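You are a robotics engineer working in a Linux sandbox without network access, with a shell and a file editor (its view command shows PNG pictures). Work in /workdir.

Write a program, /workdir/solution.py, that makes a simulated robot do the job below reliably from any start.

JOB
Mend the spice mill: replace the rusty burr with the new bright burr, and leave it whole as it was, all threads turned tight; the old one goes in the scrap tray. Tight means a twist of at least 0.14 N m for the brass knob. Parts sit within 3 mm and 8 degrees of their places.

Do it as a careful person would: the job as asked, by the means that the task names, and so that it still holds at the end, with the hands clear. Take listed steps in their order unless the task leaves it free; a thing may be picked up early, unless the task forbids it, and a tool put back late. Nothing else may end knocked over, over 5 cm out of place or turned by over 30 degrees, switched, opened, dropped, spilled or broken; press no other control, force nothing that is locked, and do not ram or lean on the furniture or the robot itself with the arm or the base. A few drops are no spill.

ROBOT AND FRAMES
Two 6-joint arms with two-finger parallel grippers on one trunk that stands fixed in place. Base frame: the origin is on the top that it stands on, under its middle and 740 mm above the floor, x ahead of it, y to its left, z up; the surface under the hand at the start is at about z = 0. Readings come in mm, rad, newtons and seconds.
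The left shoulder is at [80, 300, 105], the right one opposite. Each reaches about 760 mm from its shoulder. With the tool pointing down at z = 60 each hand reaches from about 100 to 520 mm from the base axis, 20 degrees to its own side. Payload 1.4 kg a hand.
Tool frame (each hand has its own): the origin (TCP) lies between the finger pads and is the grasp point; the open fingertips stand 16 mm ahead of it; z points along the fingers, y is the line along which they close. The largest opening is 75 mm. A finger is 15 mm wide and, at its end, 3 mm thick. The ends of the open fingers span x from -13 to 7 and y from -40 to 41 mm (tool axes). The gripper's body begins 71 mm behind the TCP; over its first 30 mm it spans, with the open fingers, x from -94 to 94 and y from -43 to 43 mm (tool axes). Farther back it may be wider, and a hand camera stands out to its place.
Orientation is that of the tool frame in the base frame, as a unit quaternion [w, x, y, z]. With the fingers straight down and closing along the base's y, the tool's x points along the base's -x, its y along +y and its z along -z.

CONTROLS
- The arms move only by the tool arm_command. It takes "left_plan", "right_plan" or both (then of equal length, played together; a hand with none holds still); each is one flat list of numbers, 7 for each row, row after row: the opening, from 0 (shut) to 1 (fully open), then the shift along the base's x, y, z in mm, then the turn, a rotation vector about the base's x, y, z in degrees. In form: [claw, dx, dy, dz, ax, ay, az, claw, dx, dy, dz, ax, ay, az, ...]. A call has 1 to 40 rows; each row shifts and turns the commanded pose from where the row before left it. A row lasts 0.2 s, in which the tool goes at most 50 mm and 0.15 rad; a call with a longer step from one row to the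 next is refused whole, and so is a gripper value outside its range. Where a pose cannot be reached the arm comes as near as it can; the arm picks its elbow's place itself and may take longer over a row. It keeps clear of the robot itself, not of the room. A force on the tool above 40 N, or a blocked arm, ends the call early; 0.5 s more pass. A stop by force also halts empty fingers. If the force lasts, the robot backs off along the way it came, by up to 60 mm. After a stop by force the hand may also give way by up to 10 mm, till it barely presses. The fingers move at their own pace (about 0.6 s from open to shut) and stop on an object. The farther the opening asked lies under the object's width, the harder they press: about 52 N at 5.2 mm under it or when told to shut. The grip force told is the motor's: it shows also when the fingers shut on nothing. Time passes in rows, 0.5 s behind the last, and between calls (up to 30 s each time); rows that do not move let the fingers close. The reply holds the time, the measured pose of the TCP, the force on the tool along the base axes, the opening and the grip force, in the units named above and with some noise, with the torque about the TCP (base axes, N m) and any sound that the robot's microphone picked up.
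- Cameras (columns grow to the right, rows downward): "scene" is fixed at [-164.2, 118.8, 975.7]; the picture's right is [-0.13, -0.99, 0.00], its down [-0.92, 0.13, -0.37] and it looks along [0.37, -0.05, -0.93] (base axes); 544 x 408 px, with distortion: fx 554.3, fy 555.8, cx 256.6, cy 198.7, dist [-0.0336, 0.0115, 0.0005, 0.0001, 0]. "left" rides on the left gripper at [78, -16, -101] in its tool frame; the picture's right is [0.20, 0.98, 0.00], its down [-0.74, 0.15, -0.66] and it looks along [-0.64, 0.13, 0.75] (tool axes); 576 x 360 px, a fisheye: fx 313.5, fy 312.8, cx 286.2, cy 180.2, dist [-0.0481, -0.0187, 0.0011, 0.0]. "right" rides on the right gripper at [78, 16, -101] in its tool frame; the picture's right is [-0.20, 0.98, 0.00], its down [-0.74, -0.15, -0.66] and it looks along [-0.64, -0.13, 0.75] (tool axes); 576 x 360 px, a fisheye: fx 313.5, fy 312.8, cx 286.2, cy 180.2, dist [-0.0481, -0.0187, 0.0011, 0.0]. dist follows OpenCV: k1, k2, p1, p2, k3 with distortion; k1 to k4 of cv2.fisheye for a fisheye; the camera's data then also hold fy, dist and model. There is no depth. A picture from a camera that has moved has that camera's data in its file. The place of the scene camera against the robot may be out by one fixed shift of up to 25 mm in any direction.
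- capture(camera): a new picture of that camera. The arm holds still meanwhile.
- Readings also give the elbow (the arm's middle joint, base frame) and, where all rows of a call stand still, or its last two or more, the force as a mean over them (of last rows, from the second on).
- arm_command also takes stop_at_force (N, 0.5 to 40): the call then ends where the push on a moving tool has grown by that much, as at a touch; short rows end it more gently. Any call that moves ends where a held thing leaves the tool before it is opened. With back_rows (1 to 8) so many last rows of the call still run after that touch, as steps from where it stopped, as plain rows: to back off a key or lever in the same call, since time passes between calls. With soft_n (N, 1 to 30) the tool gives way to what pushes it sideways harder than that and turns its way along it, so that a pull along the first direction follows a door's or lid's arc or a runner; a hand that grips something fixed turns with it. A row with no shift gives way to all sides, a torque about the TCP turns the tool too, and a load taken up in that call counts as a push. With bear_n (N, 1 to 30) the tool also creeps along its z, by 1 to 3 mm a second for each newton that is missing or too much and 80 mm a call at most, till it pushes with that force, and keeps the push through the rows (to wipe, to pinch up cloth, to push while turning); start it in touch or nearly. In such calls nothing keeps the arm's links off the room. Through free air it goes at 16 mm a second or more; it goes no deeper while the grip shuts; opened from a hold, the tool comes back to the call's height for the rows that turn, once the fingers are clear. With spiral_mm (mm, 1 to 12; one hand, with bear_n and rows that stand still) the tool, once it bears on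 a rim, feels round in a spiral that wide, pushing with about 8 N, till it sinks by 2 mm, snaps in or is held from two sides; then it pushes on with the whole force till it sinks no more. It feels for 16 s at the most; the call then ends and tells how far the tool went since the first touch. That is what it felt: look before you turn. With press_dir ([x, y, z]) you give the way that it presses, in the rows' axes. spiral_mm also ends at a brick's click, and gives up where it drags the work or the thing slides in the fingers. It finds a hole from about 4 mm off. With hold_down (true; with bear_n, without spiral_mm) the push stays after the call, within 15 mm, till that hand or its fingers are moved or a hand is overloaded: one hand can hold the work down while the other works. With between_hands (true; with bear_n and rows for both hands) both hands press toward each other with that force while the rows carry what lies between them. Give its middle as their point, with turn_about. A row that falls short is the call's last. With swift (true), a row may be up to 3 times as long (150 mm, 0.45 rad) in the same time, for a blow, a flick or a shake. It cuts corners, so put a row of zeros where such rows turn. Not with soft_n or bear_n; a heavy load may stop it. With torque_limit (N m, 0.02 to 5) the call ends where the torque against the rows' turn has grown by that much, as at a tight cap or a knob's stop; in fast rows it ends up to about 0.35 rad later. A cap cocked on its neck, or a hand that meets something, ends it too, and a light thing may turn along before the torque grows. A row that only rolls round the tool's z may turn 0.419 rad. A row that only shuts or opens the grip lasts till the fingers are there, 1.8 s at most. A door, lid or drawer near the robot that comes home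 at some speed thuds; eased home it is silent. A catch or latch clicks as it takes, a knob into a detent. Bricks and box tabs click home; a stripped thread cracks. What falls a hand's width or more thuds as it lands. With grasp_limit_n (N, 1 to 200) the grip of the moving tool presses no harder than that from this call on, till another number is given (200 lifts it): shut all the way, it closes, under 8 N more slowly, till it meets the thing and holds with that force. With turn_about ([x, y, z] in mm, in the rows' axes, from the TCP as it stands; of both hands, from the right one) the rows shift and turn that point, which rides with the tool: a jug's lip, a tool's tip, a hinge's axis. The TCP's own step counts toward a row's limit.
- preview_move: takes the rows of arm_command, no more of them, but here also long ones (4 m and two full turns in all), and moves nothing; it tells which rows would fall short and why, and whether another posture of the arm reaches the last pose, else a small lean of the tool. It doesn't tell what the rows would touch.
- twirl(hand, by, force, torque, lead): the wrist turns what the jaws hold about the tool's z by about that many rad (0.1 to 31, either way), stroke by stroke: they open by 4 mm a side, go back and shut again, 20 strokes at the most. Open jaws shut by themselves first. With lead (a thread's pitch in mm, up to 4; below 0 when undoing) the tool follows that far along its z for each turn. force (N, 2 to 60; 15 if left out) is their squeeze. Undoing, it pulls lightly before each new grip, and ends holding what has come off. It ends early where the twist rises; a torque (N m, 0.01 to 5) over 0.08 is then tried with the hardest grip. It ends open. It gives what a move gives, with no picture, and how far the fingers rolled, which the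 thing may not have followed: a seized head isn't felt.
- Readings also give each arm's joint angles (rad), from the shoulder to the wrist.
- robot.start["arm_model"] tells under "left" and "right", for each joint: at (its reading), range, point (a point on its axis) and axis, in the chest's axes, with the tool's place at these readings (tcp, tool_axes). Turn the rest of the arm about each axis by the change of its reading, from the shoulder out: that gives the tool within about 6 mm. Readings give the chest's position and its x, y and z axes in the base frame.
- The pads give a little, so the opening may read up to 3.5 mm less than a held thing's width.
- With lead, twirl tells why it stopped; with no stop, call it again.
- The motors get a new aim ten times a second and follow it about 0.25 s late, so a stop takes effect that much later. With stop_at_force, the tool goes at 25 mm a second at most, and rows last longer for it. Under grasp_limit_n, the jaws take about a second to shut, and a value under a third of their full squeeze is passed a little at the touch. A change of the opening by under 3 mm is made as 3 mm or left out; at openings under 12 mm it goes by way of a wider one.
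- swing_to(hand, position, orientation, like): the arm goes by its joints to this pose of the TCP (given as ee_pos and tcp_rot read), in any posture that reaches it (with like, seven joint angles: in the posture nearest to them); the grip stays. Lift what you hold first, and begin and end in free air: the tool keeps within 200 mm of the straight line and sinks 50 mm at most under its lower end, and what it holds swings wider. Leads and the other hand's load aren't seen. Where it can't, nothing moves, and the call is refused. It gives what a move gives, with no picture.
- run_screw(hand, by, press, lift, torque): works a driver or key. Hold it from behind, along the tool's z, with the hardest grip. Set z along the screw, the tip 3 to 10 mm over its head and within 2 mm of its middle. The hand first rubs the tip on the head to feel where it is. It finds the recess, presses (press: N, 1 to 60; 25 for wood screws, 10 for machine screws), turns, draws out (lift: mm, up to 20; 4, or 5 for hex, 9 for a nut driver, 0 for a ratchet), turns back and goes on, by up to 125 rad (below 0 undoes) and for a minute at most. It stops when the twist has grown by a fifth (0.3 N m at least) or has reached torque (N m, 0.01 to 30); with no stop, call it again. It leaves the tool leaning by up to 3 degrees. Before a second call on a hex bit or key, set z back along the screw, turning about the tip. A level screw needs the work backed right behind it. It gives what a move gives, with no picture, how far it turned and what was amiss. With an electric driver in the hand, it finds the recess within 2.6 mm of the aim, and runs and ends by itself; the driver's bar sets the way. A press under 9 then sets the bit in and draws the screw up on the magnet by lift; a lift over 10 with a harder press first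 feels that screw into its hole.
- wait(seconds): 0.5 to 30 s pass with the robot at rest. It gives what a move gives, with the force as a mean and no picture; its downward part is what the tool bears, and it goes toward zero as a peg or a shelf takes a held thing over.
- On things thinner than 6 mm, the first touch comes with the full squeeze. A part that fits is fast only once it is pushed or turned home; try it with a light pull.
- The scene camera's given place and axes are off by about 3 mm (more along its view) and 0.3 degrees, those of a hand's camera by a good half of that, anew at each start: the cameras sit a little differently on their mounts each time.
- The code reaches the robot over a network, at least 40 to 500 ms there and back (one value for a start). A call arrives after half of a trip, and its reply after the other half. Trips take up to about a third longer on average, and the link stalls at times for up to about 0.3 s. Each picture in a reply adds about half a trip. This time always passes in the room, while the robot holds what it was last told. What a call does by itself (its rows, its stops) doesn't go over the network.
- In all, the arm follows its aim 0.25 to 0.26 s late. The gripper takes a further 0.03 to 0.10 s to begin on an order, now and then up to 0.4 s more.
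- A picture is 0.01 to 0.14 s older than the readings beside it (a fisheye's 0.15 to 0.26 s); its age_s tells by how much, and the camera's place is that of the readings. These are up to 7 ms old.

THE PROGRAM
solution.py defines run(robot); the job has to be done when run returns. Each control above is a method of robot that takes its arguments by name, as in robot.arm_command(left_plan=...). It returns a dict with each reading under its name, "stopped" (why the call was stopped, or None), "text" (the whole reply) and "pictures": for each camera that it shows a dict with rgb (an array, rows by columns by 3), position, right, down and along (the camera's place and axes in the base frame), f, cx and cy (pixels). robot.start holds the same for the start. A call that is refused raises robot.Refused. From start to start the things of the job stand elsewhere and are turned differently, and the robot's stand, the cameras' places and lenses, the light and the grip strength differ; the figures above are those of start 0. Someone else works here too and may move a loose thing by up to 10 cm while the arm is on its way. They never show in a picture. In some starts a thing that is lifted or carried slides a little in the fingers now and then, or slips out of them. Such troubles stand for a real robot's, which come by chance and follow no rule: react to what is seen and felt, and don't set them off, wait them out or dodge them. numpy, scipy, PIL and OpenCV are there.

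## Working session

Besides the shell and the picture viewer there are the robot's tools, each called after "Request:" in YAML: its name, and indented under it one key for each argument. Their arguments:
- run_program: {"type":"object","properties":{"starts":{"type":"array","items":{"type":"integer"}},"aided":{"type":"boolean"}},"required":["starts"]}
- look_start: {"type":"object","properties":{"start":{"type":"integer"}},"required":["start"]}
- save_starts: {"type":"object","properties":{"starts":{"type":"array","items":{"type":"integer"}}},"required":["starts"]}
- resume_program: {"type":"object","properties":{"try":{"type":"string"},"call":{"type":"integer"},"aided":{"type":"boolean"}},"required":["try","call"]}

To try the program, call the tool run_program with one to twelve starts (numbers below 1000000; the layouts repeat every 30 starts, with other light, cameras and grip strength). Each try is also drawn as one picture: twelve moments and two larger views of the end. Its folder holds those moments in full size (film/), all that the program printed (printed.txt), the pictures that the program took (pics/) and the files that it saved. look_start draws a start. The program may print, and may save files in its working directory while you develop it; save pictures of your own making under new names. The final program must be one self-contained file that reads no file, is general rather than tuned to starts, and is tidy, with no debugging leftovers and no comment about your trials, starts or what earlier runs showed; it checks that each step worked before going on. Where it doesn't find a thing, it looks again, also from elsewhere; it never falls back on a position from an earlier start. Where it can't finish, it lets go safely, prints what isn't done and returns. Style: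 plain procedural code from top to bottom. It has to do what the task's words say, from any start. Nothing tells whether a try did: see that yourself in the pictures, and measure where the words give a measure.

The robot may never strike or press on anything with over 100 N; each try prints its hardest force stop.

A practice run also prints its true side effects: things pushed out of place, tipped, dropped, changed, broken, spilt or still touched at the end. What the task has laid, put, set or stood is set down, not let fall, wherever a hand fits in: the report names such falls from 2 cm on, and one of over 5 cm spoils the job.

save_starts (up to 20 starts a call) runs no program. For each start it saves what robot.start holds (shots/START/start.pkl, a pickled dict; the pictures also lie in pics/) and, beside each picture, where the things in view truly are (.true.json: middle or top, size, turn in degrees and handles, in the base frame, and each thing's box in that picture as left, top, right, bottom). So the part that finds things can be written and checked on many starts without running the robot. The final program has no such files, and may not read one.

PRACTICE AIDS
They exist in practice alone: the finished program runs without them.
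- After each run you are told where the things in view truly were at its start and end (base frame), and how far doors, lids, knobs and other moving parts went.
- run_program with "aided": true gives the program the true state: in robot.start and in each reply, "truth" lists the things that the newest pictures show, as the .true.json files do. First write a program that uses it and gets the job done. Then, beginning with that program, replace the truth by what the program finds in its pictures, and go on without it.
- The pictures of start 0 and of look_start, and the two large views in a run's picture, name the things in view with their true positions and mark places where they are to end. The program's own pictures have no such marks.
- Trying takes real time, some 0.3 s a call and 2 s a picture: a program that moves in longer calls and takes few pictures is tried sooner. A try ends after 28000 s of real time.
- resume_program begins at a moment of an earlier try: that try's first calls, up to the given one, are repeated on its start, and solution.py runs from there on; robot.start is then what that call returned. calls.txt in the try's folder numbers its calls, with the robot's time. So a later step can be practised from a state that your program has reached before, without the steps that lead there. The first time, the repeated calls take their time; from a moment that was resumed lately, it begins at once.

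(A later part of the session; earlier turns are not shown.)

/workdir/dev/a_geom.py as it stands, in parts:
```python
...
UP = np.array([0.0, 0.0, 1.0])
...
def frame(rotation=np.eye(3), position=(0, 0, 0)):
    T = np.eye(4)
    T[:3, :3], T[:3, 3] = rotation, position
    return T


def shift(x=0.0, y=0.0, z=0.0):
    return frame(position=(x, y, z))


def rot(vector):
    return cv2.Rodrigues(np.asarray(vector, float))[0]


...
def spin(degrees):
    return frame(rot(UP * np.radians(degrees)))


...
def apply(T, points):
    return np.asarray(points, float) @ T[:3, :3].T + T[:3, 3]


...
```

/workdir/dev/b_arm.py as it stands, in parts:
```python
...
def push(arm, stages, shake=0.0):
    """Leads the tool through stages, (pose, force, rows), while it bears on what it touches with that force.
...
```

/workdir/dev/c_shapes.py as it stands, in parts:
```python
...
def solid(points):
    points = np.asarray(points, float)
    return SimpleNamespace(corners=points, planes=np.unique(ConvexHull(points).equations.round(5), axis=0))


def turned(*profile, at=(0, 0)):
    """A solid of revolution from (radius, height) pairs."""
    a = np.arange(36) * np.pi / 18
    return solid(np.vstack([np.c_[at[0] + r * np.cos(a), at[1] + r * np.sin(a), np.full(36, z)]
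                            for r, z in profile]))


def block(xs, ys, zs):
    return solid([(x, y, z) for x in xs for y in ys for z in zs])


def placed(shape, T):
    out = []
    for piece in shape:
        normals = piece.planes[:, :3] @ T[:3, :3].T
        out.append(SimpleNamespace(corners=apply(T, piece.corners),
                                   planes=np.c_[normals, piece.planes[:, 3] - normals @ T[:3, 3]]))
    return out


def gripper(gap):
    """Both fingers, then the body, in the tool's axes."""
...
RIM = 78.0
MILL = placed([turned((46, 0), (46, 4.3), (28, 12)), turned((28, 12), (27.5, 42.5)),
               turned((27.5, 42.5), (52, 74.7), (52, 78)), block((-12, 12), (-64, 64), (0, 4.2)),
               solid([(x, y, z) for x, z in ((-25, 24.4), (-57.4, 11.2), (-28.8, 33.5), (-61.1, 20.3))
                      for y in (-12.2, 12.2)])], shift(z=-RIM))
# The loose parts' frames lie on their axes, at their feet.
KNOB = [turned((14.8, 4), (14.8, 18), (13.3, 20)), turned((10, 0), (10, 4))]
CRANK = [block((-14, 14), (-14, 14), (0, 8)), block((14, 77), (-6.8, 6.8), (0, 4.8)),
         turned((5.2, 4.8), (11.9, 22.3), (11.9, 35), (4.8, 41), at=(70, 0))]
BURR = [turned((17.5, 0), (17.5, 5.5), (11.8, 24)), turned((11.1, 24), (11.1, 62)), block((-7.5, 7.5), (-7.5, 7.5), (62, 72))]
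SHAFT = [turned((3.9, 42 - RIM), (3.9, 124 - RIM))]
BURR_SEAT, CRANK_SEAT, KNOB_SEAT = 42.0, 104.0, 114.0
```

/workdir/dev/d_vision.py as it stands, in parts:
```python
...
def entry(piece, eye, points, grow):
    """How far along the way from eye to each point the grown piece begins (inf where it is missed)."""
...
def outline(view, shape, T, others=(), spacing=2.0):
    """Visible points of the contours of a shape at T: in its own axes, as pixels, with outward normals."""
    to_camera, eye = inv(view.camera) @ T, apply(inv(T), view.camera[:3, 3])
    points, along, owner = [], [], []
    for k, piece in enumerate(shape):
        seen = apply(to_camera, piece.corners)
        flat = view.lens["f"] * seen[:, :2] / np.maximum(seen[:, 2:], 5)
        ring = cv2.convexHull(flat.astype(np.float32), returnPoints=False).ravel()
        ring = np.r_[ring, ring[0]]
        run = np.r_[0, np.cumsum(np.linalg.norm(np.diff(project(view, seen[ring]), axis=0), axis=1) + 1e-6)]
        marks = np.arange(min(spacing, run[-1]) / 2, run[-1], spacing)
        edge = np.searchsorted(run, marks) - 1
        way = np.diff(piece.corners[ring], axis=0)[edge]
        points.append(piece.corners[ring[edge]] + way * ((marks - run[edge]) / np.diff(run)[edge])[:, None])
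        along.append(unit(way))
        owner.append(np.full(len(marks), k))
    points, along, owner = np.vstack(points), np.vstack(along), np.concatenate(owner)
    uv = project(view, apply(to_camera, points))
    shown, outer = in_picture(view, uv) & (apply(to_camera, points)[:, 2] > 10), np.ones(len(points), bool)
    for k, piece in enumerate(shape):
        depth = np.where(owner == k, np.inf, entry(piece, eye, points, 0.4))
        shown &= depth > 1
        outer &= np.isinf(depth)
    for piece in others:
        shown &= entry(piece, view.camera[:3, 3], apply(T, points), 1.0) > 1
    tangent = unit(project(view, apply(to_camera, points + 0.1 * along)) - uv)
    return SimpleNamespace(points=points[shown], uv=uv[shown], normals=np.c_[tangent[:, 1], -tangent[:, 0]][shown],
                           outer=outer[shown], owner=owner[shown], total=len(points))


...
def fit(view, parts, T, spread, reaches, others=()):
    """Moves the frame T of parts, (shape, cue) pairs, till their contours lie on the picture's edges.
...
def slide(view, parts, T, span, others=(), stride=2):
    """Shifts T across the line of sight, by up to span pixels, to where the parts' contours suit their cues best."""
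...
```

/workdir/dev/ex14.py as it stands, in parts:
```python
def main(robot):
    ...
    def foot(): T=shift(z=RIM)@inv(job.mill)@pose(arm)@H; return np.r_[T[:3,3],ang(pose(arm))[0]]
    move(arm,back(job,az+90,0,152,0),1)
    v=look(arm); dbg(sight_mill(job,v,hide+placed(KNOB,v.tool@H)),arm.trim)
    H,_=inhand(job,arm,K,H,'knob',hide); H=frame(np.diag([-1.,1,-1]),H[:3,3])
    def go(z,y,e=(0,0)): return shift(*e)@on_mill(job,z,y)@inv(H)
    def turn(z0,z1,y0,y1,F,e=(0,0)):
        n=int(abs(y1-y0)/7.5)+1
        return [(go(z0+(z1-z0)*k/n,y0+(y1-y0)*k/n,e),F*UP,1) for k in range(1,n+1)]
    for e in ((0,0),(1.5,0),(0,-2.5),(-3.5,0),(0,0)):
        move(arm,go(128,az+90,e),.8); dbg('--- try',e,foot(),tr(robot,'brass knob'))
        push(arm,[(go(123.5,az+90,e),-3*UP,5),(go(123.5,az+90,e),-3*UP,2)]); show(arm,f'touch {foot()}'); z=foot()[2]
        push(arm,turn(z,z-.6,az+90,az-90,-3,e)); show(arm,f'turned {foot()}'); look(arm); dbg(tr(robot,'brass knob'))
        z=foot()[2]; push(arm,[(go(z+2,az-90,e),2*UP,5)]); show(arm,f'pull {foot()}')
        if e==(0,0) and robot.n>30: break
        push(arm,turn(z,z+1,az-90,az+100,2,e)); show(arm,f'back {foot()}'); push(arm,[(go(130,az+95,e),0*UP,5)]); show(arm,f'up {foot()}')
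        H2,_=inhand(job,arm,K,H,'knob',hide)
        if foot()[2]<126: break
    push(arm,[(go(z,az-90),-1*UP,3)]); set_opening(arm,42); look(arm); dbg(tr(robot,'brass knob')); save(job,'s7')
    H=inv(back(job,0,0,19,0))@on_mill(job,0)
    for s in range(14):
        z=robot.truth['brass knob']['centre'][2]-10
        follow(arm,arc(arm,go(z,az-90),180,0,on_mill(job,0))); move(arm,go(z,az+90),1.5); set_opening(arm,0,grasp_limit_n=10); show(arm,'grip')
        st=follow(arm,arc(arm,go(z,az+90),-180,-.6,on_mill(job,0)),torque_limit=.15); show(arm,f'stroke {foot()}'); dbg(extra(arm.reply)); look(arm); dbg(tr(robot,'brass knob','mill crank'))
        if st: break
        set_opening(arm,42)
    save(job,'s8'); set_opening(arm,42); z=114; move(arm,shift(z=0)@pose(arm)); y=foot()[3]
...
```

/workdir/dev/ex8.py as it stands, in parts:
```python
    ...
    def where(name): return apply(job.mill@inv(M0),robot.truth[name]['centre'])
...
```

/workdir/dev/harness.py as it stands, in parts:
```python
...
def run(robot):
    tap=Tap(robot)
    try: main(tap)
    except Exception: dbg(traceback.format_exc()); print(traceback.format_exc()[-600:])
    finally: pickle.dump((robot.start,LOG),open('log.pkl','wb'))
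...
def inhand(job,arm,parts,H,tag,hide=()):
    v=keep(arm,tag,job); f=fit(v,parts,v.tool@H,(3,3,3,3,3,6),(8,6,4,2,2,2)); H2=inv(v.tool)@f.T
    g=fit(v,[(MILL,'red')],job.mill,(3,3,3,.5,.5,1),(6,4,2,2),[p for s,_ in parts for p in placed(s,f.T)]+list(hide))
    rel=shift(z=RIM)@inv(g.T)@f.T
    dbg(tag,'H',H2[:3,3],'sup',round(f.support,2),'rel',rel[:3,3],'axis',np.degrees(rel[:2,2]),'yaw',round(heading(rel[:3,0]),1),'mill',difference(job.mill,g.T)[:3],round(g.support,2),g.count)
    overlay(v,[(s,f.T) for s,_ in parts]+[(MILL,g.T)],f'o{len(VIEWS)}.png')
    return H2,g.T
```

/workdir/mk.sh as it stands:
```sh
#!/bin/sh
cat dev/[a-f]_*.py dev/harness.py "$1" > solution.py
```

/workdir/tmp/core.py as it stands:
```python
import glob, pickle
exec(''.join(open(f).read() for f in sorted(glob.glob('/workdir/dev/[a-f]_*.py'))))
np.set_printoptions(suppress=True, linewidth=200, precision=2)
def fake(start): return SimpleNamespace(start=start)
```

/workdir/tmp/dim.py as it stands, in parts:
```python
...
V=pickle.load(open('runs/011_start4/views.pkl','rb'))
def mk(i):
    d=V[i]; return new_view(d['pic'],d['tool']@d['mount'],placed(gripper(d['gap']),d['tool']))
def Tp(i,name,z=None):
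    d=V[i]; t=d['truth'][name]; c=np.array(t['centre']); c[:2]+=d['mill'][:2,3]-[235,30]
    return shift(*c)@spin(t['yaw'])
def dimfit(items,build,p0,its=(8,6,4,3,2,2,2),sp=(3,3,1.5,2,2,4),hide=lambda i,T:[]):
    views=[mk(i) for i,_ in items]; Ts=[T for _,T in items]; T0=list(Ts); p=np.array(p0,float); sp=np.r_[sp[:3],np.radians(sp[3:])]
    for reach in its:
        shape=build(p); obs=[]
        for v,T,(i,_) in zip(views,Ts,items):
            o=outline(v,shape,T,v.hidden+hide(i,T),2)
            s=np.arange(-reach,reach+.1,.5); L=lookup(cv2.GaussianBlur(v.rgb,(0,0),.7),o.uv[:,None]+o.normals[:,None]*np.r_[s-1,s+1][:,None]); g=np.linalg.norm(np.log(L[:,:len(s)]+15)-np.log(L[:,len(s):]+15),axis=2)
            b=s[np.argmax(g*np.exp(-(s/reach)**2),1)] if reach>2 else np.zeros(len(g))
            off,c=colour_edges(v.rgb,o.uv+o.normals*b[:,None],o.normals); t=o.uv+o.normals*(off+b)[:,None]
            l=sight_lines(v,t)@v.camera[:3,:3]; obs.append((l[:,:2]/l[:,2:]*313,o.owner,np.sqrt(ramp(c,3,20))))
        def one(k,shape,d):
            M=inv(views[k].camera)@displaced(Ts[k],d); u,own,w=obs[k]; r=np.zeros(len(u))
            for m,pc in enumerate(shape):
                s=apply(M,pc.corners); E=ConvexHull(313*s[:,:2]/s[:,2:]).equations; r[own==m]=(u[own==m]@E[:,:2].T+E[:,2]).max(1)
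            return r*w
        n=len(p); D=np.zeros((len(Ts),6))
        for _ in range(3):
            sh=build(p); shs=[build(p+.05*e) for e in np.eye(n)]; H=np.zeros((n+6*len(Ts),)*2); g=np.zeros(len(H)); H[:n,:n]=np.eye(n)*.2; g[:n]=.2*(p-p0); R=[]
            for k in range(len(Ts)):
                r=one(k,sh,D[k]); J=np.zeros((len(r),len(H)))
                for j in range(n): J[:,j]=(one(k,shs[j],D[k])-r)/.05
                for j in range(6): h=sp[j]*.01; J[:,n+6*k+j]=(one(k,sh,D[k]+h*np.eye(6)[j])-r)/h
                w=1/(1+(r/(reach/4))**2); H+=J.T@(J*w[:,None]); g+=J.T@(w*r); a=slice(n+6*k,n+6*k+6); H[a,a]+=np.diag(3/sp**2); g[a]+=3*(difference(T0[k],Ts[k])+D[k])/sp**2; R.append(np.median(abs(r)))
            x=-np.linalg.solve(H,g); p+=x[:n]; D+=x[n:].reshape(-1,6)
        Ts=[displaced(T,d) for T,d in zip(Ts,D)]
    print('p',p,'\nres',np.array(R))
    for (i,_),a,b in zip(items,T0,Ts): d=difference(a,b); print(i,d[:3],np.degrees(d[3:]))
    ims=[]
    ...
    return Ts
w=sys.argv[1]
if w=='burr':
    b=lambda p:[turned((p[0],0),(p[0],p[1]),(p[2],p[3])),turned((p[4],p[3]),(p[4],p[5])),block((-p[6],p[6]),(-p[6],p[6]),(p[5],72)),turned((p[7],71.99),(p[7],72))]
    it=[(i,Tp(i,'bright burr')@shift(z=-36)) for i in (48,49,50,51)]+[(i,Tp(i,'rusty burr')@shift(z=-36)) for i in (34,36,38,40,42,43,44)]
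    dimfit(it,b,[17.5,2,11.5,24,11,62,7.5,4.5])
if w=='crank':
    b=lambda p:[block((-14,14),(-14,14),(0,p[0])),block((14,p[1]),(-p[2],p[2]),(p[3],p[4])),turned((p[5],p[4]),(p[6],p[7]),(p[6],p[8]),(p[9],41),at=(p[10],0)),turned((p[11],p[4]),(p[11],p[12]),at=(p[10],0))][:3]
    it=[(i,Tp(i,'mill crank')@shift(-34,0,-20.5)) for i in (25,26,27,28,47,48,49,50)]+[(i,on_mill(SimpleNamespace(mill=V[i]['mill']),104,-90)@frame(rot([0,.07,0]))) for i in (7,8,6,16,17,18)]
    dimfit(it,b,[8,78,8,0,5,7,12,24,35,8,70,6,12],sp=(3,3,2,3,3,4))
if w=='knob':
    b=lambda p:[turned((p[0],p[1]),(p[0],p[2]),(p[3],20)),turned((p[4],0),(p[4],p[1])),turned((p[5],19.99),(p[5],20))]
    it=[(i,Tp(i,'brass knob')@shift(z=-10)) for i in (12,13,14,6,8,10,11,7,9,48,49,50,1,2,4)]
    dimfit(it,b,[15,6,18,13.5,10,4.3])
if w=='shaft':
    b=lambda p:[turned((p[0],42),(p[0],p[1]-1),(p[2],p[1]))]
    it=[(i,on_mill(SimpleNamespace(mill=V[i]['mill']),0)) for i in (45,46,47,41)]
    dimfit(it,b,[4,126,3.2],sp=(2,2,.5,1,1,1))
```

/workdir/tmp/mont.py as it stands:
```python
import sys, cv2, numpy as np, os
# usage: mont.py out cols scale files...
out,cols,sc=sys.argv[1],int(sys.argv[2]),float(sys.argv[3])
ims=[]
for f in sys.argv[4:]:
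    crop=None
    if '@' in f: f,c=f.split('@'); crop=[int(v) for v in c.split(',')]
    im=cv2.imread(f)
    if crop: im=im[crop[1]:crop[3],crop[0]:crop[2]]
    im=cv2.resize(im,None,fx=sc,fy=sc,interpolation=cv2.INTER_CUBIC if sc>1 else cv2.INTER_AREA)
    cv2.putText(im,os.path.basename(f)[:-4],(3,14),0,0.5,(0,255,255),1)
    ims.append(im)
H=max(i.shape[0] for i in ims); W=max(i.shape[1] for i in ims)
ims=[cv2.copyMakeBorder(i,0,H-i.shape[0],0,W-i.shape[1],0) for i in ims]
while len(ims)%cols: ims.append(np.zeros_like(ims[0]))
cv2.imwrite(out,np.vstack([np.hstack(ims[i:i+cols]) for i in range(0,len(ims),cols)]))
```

```bash
cd /workdir && ls runs/019_start4/o*.png; python3 tmp/mont.py tmp/m.png 3 2 runs/019_start4/o1.png@440,180,740,420 runs/019_start4/o2.png@440,180,740,420 runs/019_start4/o4.png@440,180,740,420
```

```text
runs/019_start4/o1.png
runs/019_start4/o2.png
runs/019_start4/o3.png
runs/019_start4/o4.png
runs/019_start4/o5.png
```

View /workdir/tmp/m.png

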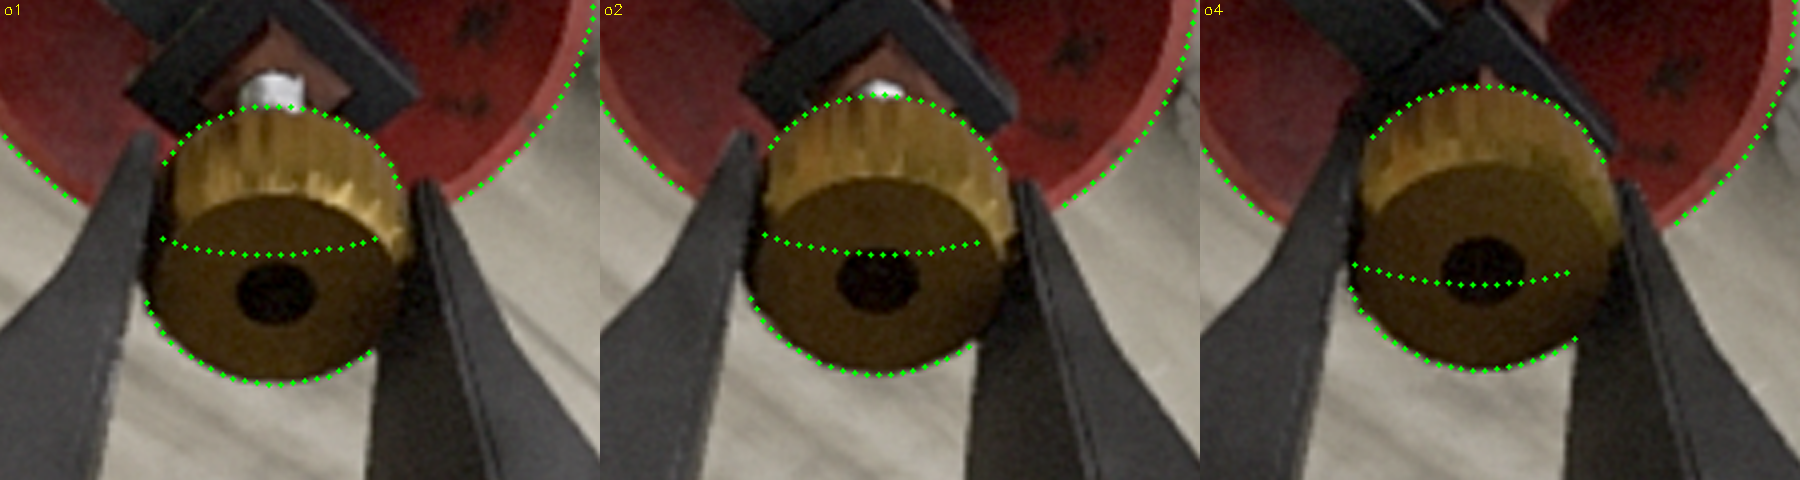

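```bash
cd /workdir && python3 - <<'E'
s=open('dev/c_shapes.py').read()
s=s.replace('''    return SimpleNamespace(corners=points, planes=np.unique(ConvexHull(points).equations.round(5), axis=0))
''','''    return SimpleNamespace(corners=points, planes=np.unique(ConvexHull(points).equations.round(5), axis=0),
                           mark=np.ptp(points, axis=0).min() < 0.1)
''')
s=s.replace('''def placed(shape, T):''','''def ring(radius, z):
    """A mark: an edge that lies on a face."""
    return turned((radius, z - 0.01), (radius, z))


def square(half, z):
    return block((-half, half), (-half, half), (z - 0.01, z))


def placed(shape, T):''')
s=s.replace("out.append(SimpleNamespace(corners=apply(T, piece.corners),","out.append(SimpleNamespace(corners=apply(T, piece.corners), mark=piece.mark,")
open('dev/c_shapes.py','w').write(s)
s=open('dev/d_vision.py').read()
s=s.replace('''    for k, piece in enumerate(shape):
        depth = np.where(owner == k, np.inf, entry(piece, eye, points, 0.4))
        shown &= depth > 1
        outer &= np.isinf(depth)
    for piece in others:
        shown &= entry(piece, view.camera[:3, 3], apply(T, points), 1.0) > 1
''','''    marks = np.array([piece.mark for piece in shape])[owner]
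    for k, piece in enumerate(shape):
        if not piece.mark:
            depth = np.where(owner == k, np.inf, entry(piece, eye, points, np.where(marks, -0.3, 0.4)[:, None]))
            shown &= depth > 1
            outer &= np.isinf(depth) & ~marks
    for piece in others:
        if not piece.mark:
            shown &= entry(piece, view.camera[:3, 3], apply(T, points), 1.0) > 1
''').replace("marks = np.arange(min(spacing","stops = np.arange(min(spacing").replace("np.searchsorted(run, marks)","np.searchsorted(run, stops)").replace("((marks - run[edge])","((stops - run[edge])").replace("np.full(len(marks), k)","np.full(len(stops), k)").replace("ring = cv2.convexHull","loop = cv2.convexHull").replace("ring = np.r_[ring, ring[0]]","loop = np.r_[loop, loop[0]]").replace("seen[ring]","seen[loop]").replace("piece.corners[ring]","piece.corners[loop]").replace("piece.corners[ring[edge]]","piece.corners[loop[edge]]")
open('dev/d_vision.py','w').write(s)
s=open('tmp/dim.py').read()
s=s[:s.index("w=sys.argv[1]")]
s=s.replace("sp=np.r_[sp[:3],np.radians(sp[3:])]","SP=[np.r_[x[:3],np.radians(x[3:])] for x in (sp if isinstance(sp,list) else [sp]*len(Ts))]").replace("r=one(k,sh,D[k]); J=","sp=SP[k]; r=one(k,sh,D[k]); J=")
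s+='''
w=sys.argv[1]
def millT(i,hide):
    v=mk(i); return fit(v,[(MILL,'red')],V[i]['mill'],(4,4,4,.4,.4,1),(10,8,6,4,2,2),hide).T@shift(z=-RIM)
if w=='knob':
    b=lambda p:[turned((p[0],p[1]),(p[0],p[2]),(p[3],20)),turned((p[4],0),(p[4],p[1])),ring(p[5],20),ring(p[3]-.3,20)]
    it=[];sp=[]
    for i in (0,1,2,3,4,5):
        M=millT(i,placed(CRANK,V[i]['mill']@shift(z=104-RIM)@spin(-90))+placed(KNOB,V[i]['mill']@shift(z=114-RIM))); it.append((i,M@shift(z=114))); sp.append((.5,.5,.3,.3,.3,1))
    for i in (12,13,14,6,8,10,11,7,9,48,49,50):
        v=mk(i); T=Tp(i,'brass knob')@shift(z=-10); K=[(KNOB,'brass')]
        if i in (7,9): T=slide(v,K,T,10,placed(gripper(29),V[i]['other'][0]))
        else: T=fit(v,K,slide(v,K,T,16),(3,3,1,.5,.5,1),(8,6,4)).T
        it.append((i,T)); sp.append((3,3,2,1,1,1))
    dimfit(it,b,[14.8,5.5,18,13.3,10,4.3],its=(4,3,2,2,2,2),sp=sp,hide=lambda i,T:placed(gripper(29),V[i]['other'][0]) if i in(7,9) else [])
if w=='burr':
    b=lambda p:BURR+[ring(p[0],72),square(p[1],72),ring(p[2],62)]
    it=[(i,fit(mk(i),[(BURR,None)],Tp(i,n)@shift(z=-36),(3,3,2,2,2,3),(4,4,4,4,2)).T) for n,I in(('bright burr',(48,49,50,51)),('rusty burr',(34,36,38,40,42,43,44))) for i in I]
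    dimfit(it,b,[4.5,7.5,11.1],its=(4,3,2,2,2))
if w=='crank':
    b=lambda p:[block((-p[0],p[0]),(-p[0],p[0]),(0,p[1]))]+CRANK[1:]+[square(p[2],p[1])]
    C=[(CRANK[:2],'black'),(CRANK[2:],None)]; it=[]
    for i in (25,26,27,28,48,49,50):
        T=Tp(i,'mill crank')@shift(-34,0,-20.5); v=mk(i); it.append((i,fit(v,C,slide(v,C[:1],T,12),(3,3,1,1,1,3),(8,6,4,2)).T))
    for i in (16,17,18,19): it.append((i,fit(mk(i),C,millT(i,[])@shift(z=104)@spin(-90)@frame(rot([0,.07,0])),(1,1,1,1,1,2),(4,2,2)).T))
    dimfit(it,b,[14,8,8],its=(4,3,2,2,2))
'''
open('tmp/dim.py','w').write(s)
E
python3 tmp/dim.py burr | head -2; python3 tmp/dim.py crank | head -2;  cp tmp/m.png tmp/m1.png; python3 tmp/dim.py knob
```

```text
p [ 4.5   6.55 11.19] 
res [0.36 0.25 0.23 0.27 0.31 0.27 0.27 0.27 0.28 0.65 0.21]
p [13.91  8.39  7.62] 
res [0.29 0.21 0.22 0.16 0.23 0.22 0.2  0.24 0.24 0.28 0.31]
p [14.91  6.04 16.45 13.36  9.91  4.35] 
res [0.62 0.24 0.26 0.3  0.29 0.29 0.29 0.26 0.24 0.25 0.28 0.54 0.23 0.3  0.34 0.21 0.31 0.21]
0 [-0.16 -0.03 -0.05] [-0.   -0.02  0.01]
1 [-0.   -0.27 -0.09] [0.03 0.01 0.  ]
2 [ 0.27 -0.09  0.09] [ 0.01  0.06 -0.  ]
3 [-0.4  -0.69  0.17] [ 0.05 -0.05 -0.02]
4 [ 0.73 -0.28  0.29] [ 0.05  0.09 -0.02]
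5 [ 0.18 -0.78  0.3 ] [ 0.11  0.03 -0.02]
12 [-0.47  0.12 -2.48] [ 0.56  0.5  -0.01]
13 [ 0.71 -0.15  0.41] [0.23 0.17 0.  ]
14 [ 1.1  -0.02 -0.62] [ 0.07  0.09 -0.03]
6 [ 1.29 -1.74 -0.37] [0.24 0.44 0.01]
8 [-0.82 -1.95  0.71] [0.33 0.58 0.  ]
10 [-3.01  0.63  2.14] [-0.72 -0.68  0.01]
11 [-0.46  0.27 -2.52] [0.09 0.23 0.  ]
7 [-0.22 -0.07 -1.37] [0.11 0.07 0.  ]
9 [-1.63  1.34 -2.19] [-0.04 -0.05 -0.  ]
48 [-1.35  0.02 -1.  ] [-0.03  0.05 -0.  ]
49 [ 0.22 -0.26  0.8 ] [-0.13  0.11  0.  ]
50 [-1.   -0.12  0.49] [-0.05  0.12  0.  ]
```

View /workdir/tmp/m.png

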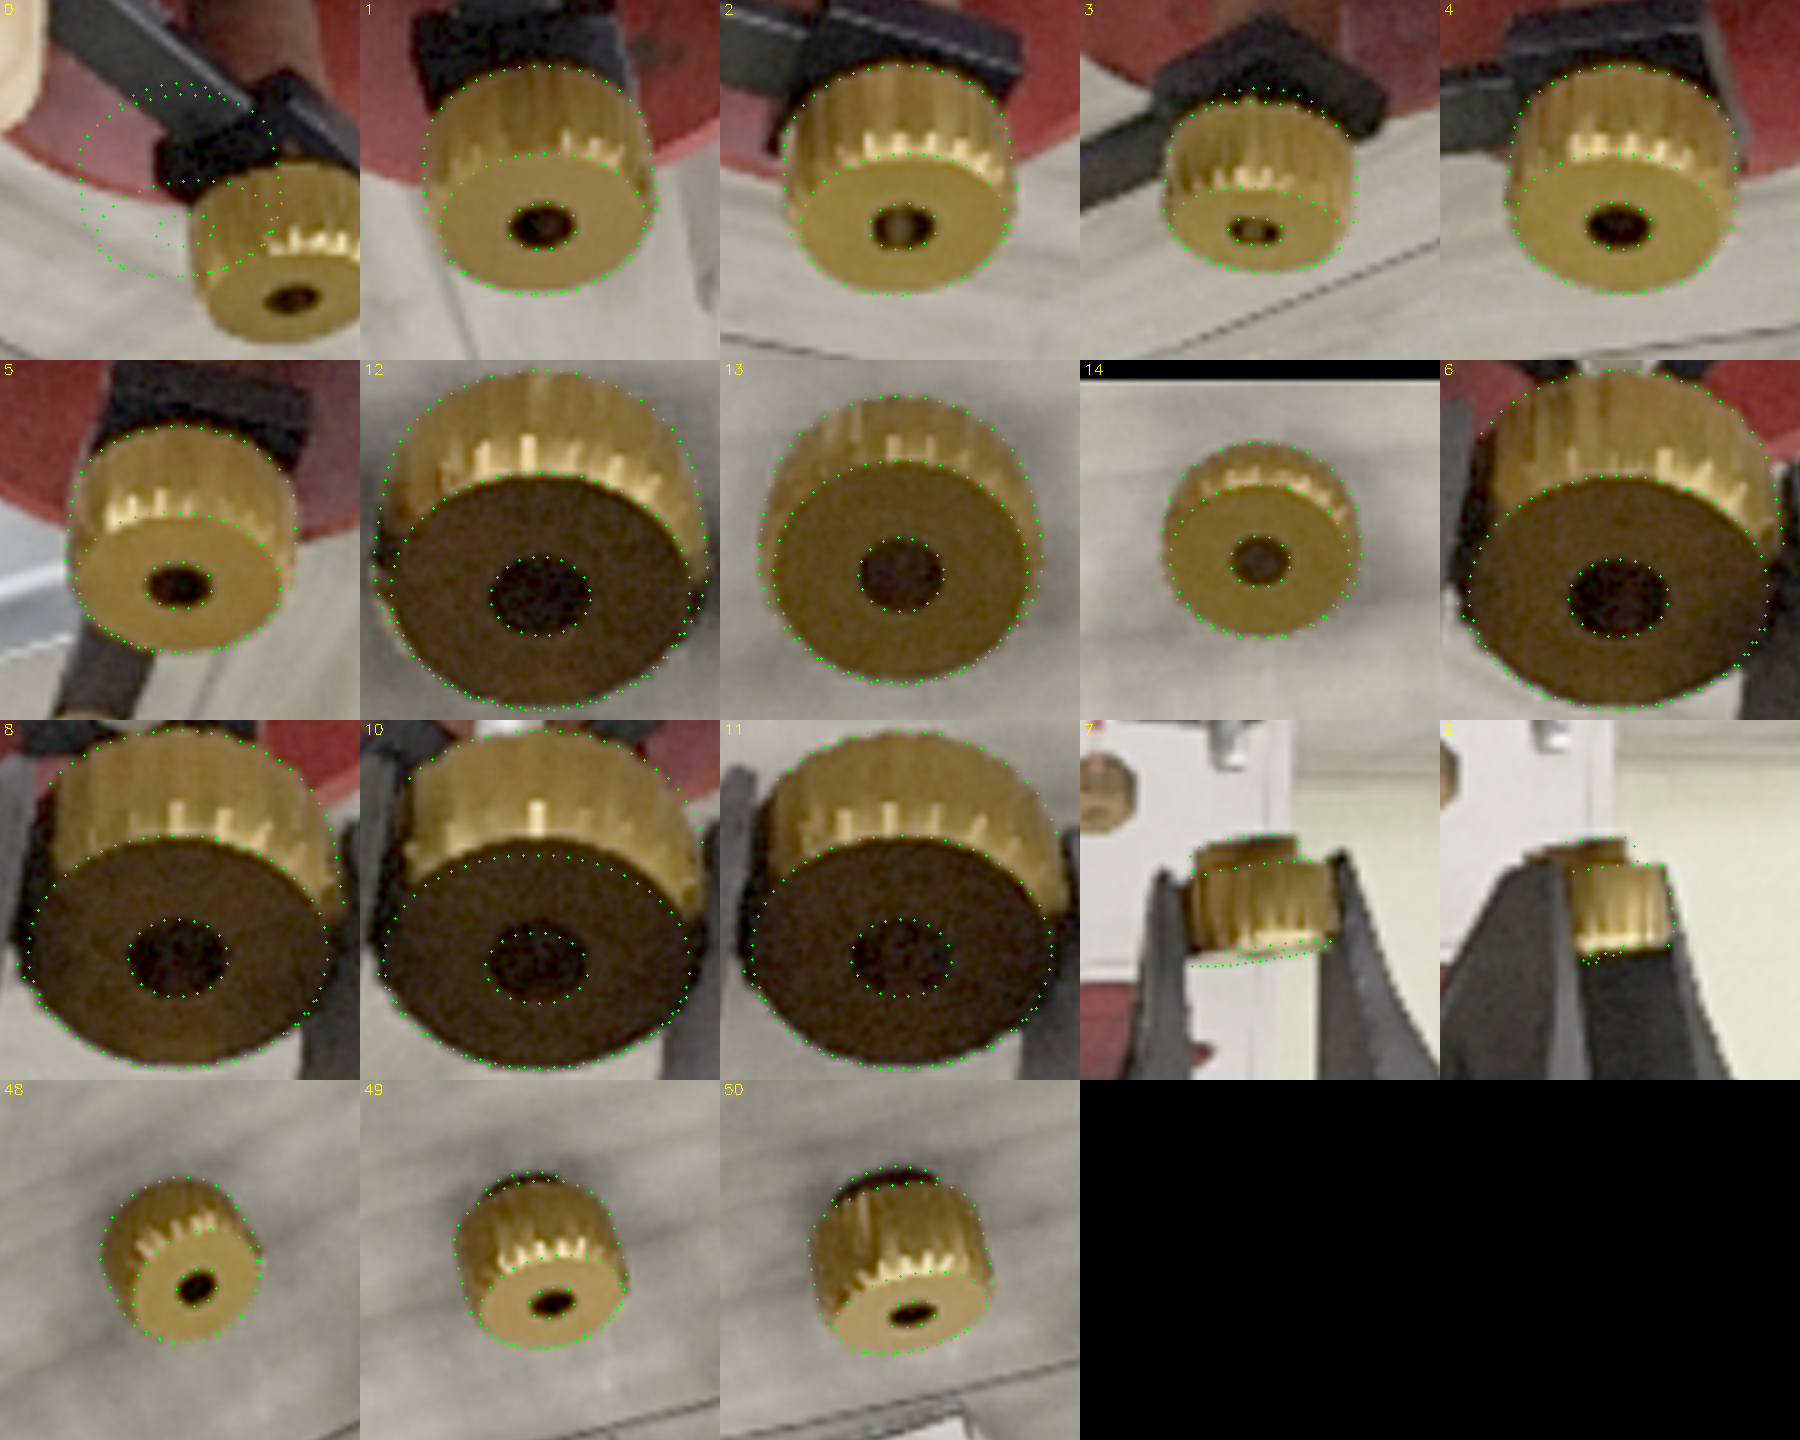

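```bash
cd /workdir && python3 - <<'E'
s=open('dev/c_shapes.py').read()
a=s.index('KNOB = ['); b=s.index('BURR_SEAT')
s=s[:a]+'''KNOB = [turned((14.9, 6), (14.9, 16.5), (13.3, 20)), turned((10, 0), (10, 6)), ring(13.1, 20), ring(4.35, 20)]
CRANK = [block((-14, 14), (-14, 14), (0, 8.2)), block((14, 77), (-6.8, 6.8), (0, 4.8)), square(7.7, 8.2),
         turned((5.2, 4.8), (11.9, 22.3), (11.9, 35), (4.8, 41), at=(70, 0))]
BURR = [turned((17.5, 0), (17.5, 5.5), (11.8, 24)), turned((11.1, 24), (11.1, 62)), block((-7.5, 7.5), (-7.5, 7.5), (62, 72)),
        ring(4.5, 72), square(7.4, 72), ring(11.1, 62)]
SHAFT = [turned((3.9, 42 - RIM), (3.9, 124 - RIM))]
'''+s[b:]
open('dev/c_shapes.py','w').write(s)
s=open('dev/ex14.py').read()
s=s.replace("((0,0),(1.5,0),(0,-2.5),(-3.5,0),(0,0))","((0,0),(1.5,0),(0,-1.5),(-2,0),(0,2.5),(0,0))").replace("robot.n>30","e is not first").replace("    for e in ((0,0),","    first=(0.,0.)\n    for e in (first,")
s=s.replace("H2,_=inhand(job,arm,K,H,'knob',hide)","H2,_=inhand(job,arm,K,H,'knob',hide); H=frame(H[:3,:3],H2[:3,3])")
s=s.replace("    push(arm,[(go(z,az-90),-1*UP,3)]);","    assert foot()[2]<123.5\n    push(arm,[(go(z,az-90),-1*UP,3)]);")
open('dev/ex14.py','w').write(s)
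E
sh mk.sh dev/ex14.py
```

```text
(no output)
```

Request:
resume_program:
  try: "011_start4"
  call: 148
  aided: true

```text
start 4: the program ran to its end; ended at 784 s after 189 calls; force stops 0; side effects: sm knob is still touched; picture: runs/020_start4/film.png
truly, at the start (base frame, mm): bright burr middle [207.0, 135.0, 36.0], turned -97.0 degrees; mill crank middle [235.0, -5.0, 123.0], turned -90.0 degrees; brass knob middle [235.0, 30.0, 124.0], turned -90.0 degrees; rusty burr middle [235.0, 30.0, 78.0], turned -90.0 degrees; scrap tray top [185.0, -91.0, 4.0], turned -140.0 degrees; mill leaflet middle [562.0, 23.0, 133.0], turned -78.0 degrees; scrap tray middle [185.0, -91.0, 13.0], turned -140.0 degrees
truly, at the end (base frame, mm): bright burr middle [207.0, 135.0, 36.0], turned -97.0 degrees; mill crank middle [235.0, -5.0, 123.0], turned -90.0 degrees; brass knob middle [235.0, 30.0, 124.0], turned -163.0 degrees; rusty burr middle [235.0, 30.0, 78.0], turned -90.0 degrees; scrap tray top [185.0, -91.0, 4.0], turned -140.0 degrees; scrap tray middle [185.0, -91.0, 13.0], turned -140.0 degrees; mill leaflet middle [562.0, 23.0, 133.0], turned -78.0 degrees
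```

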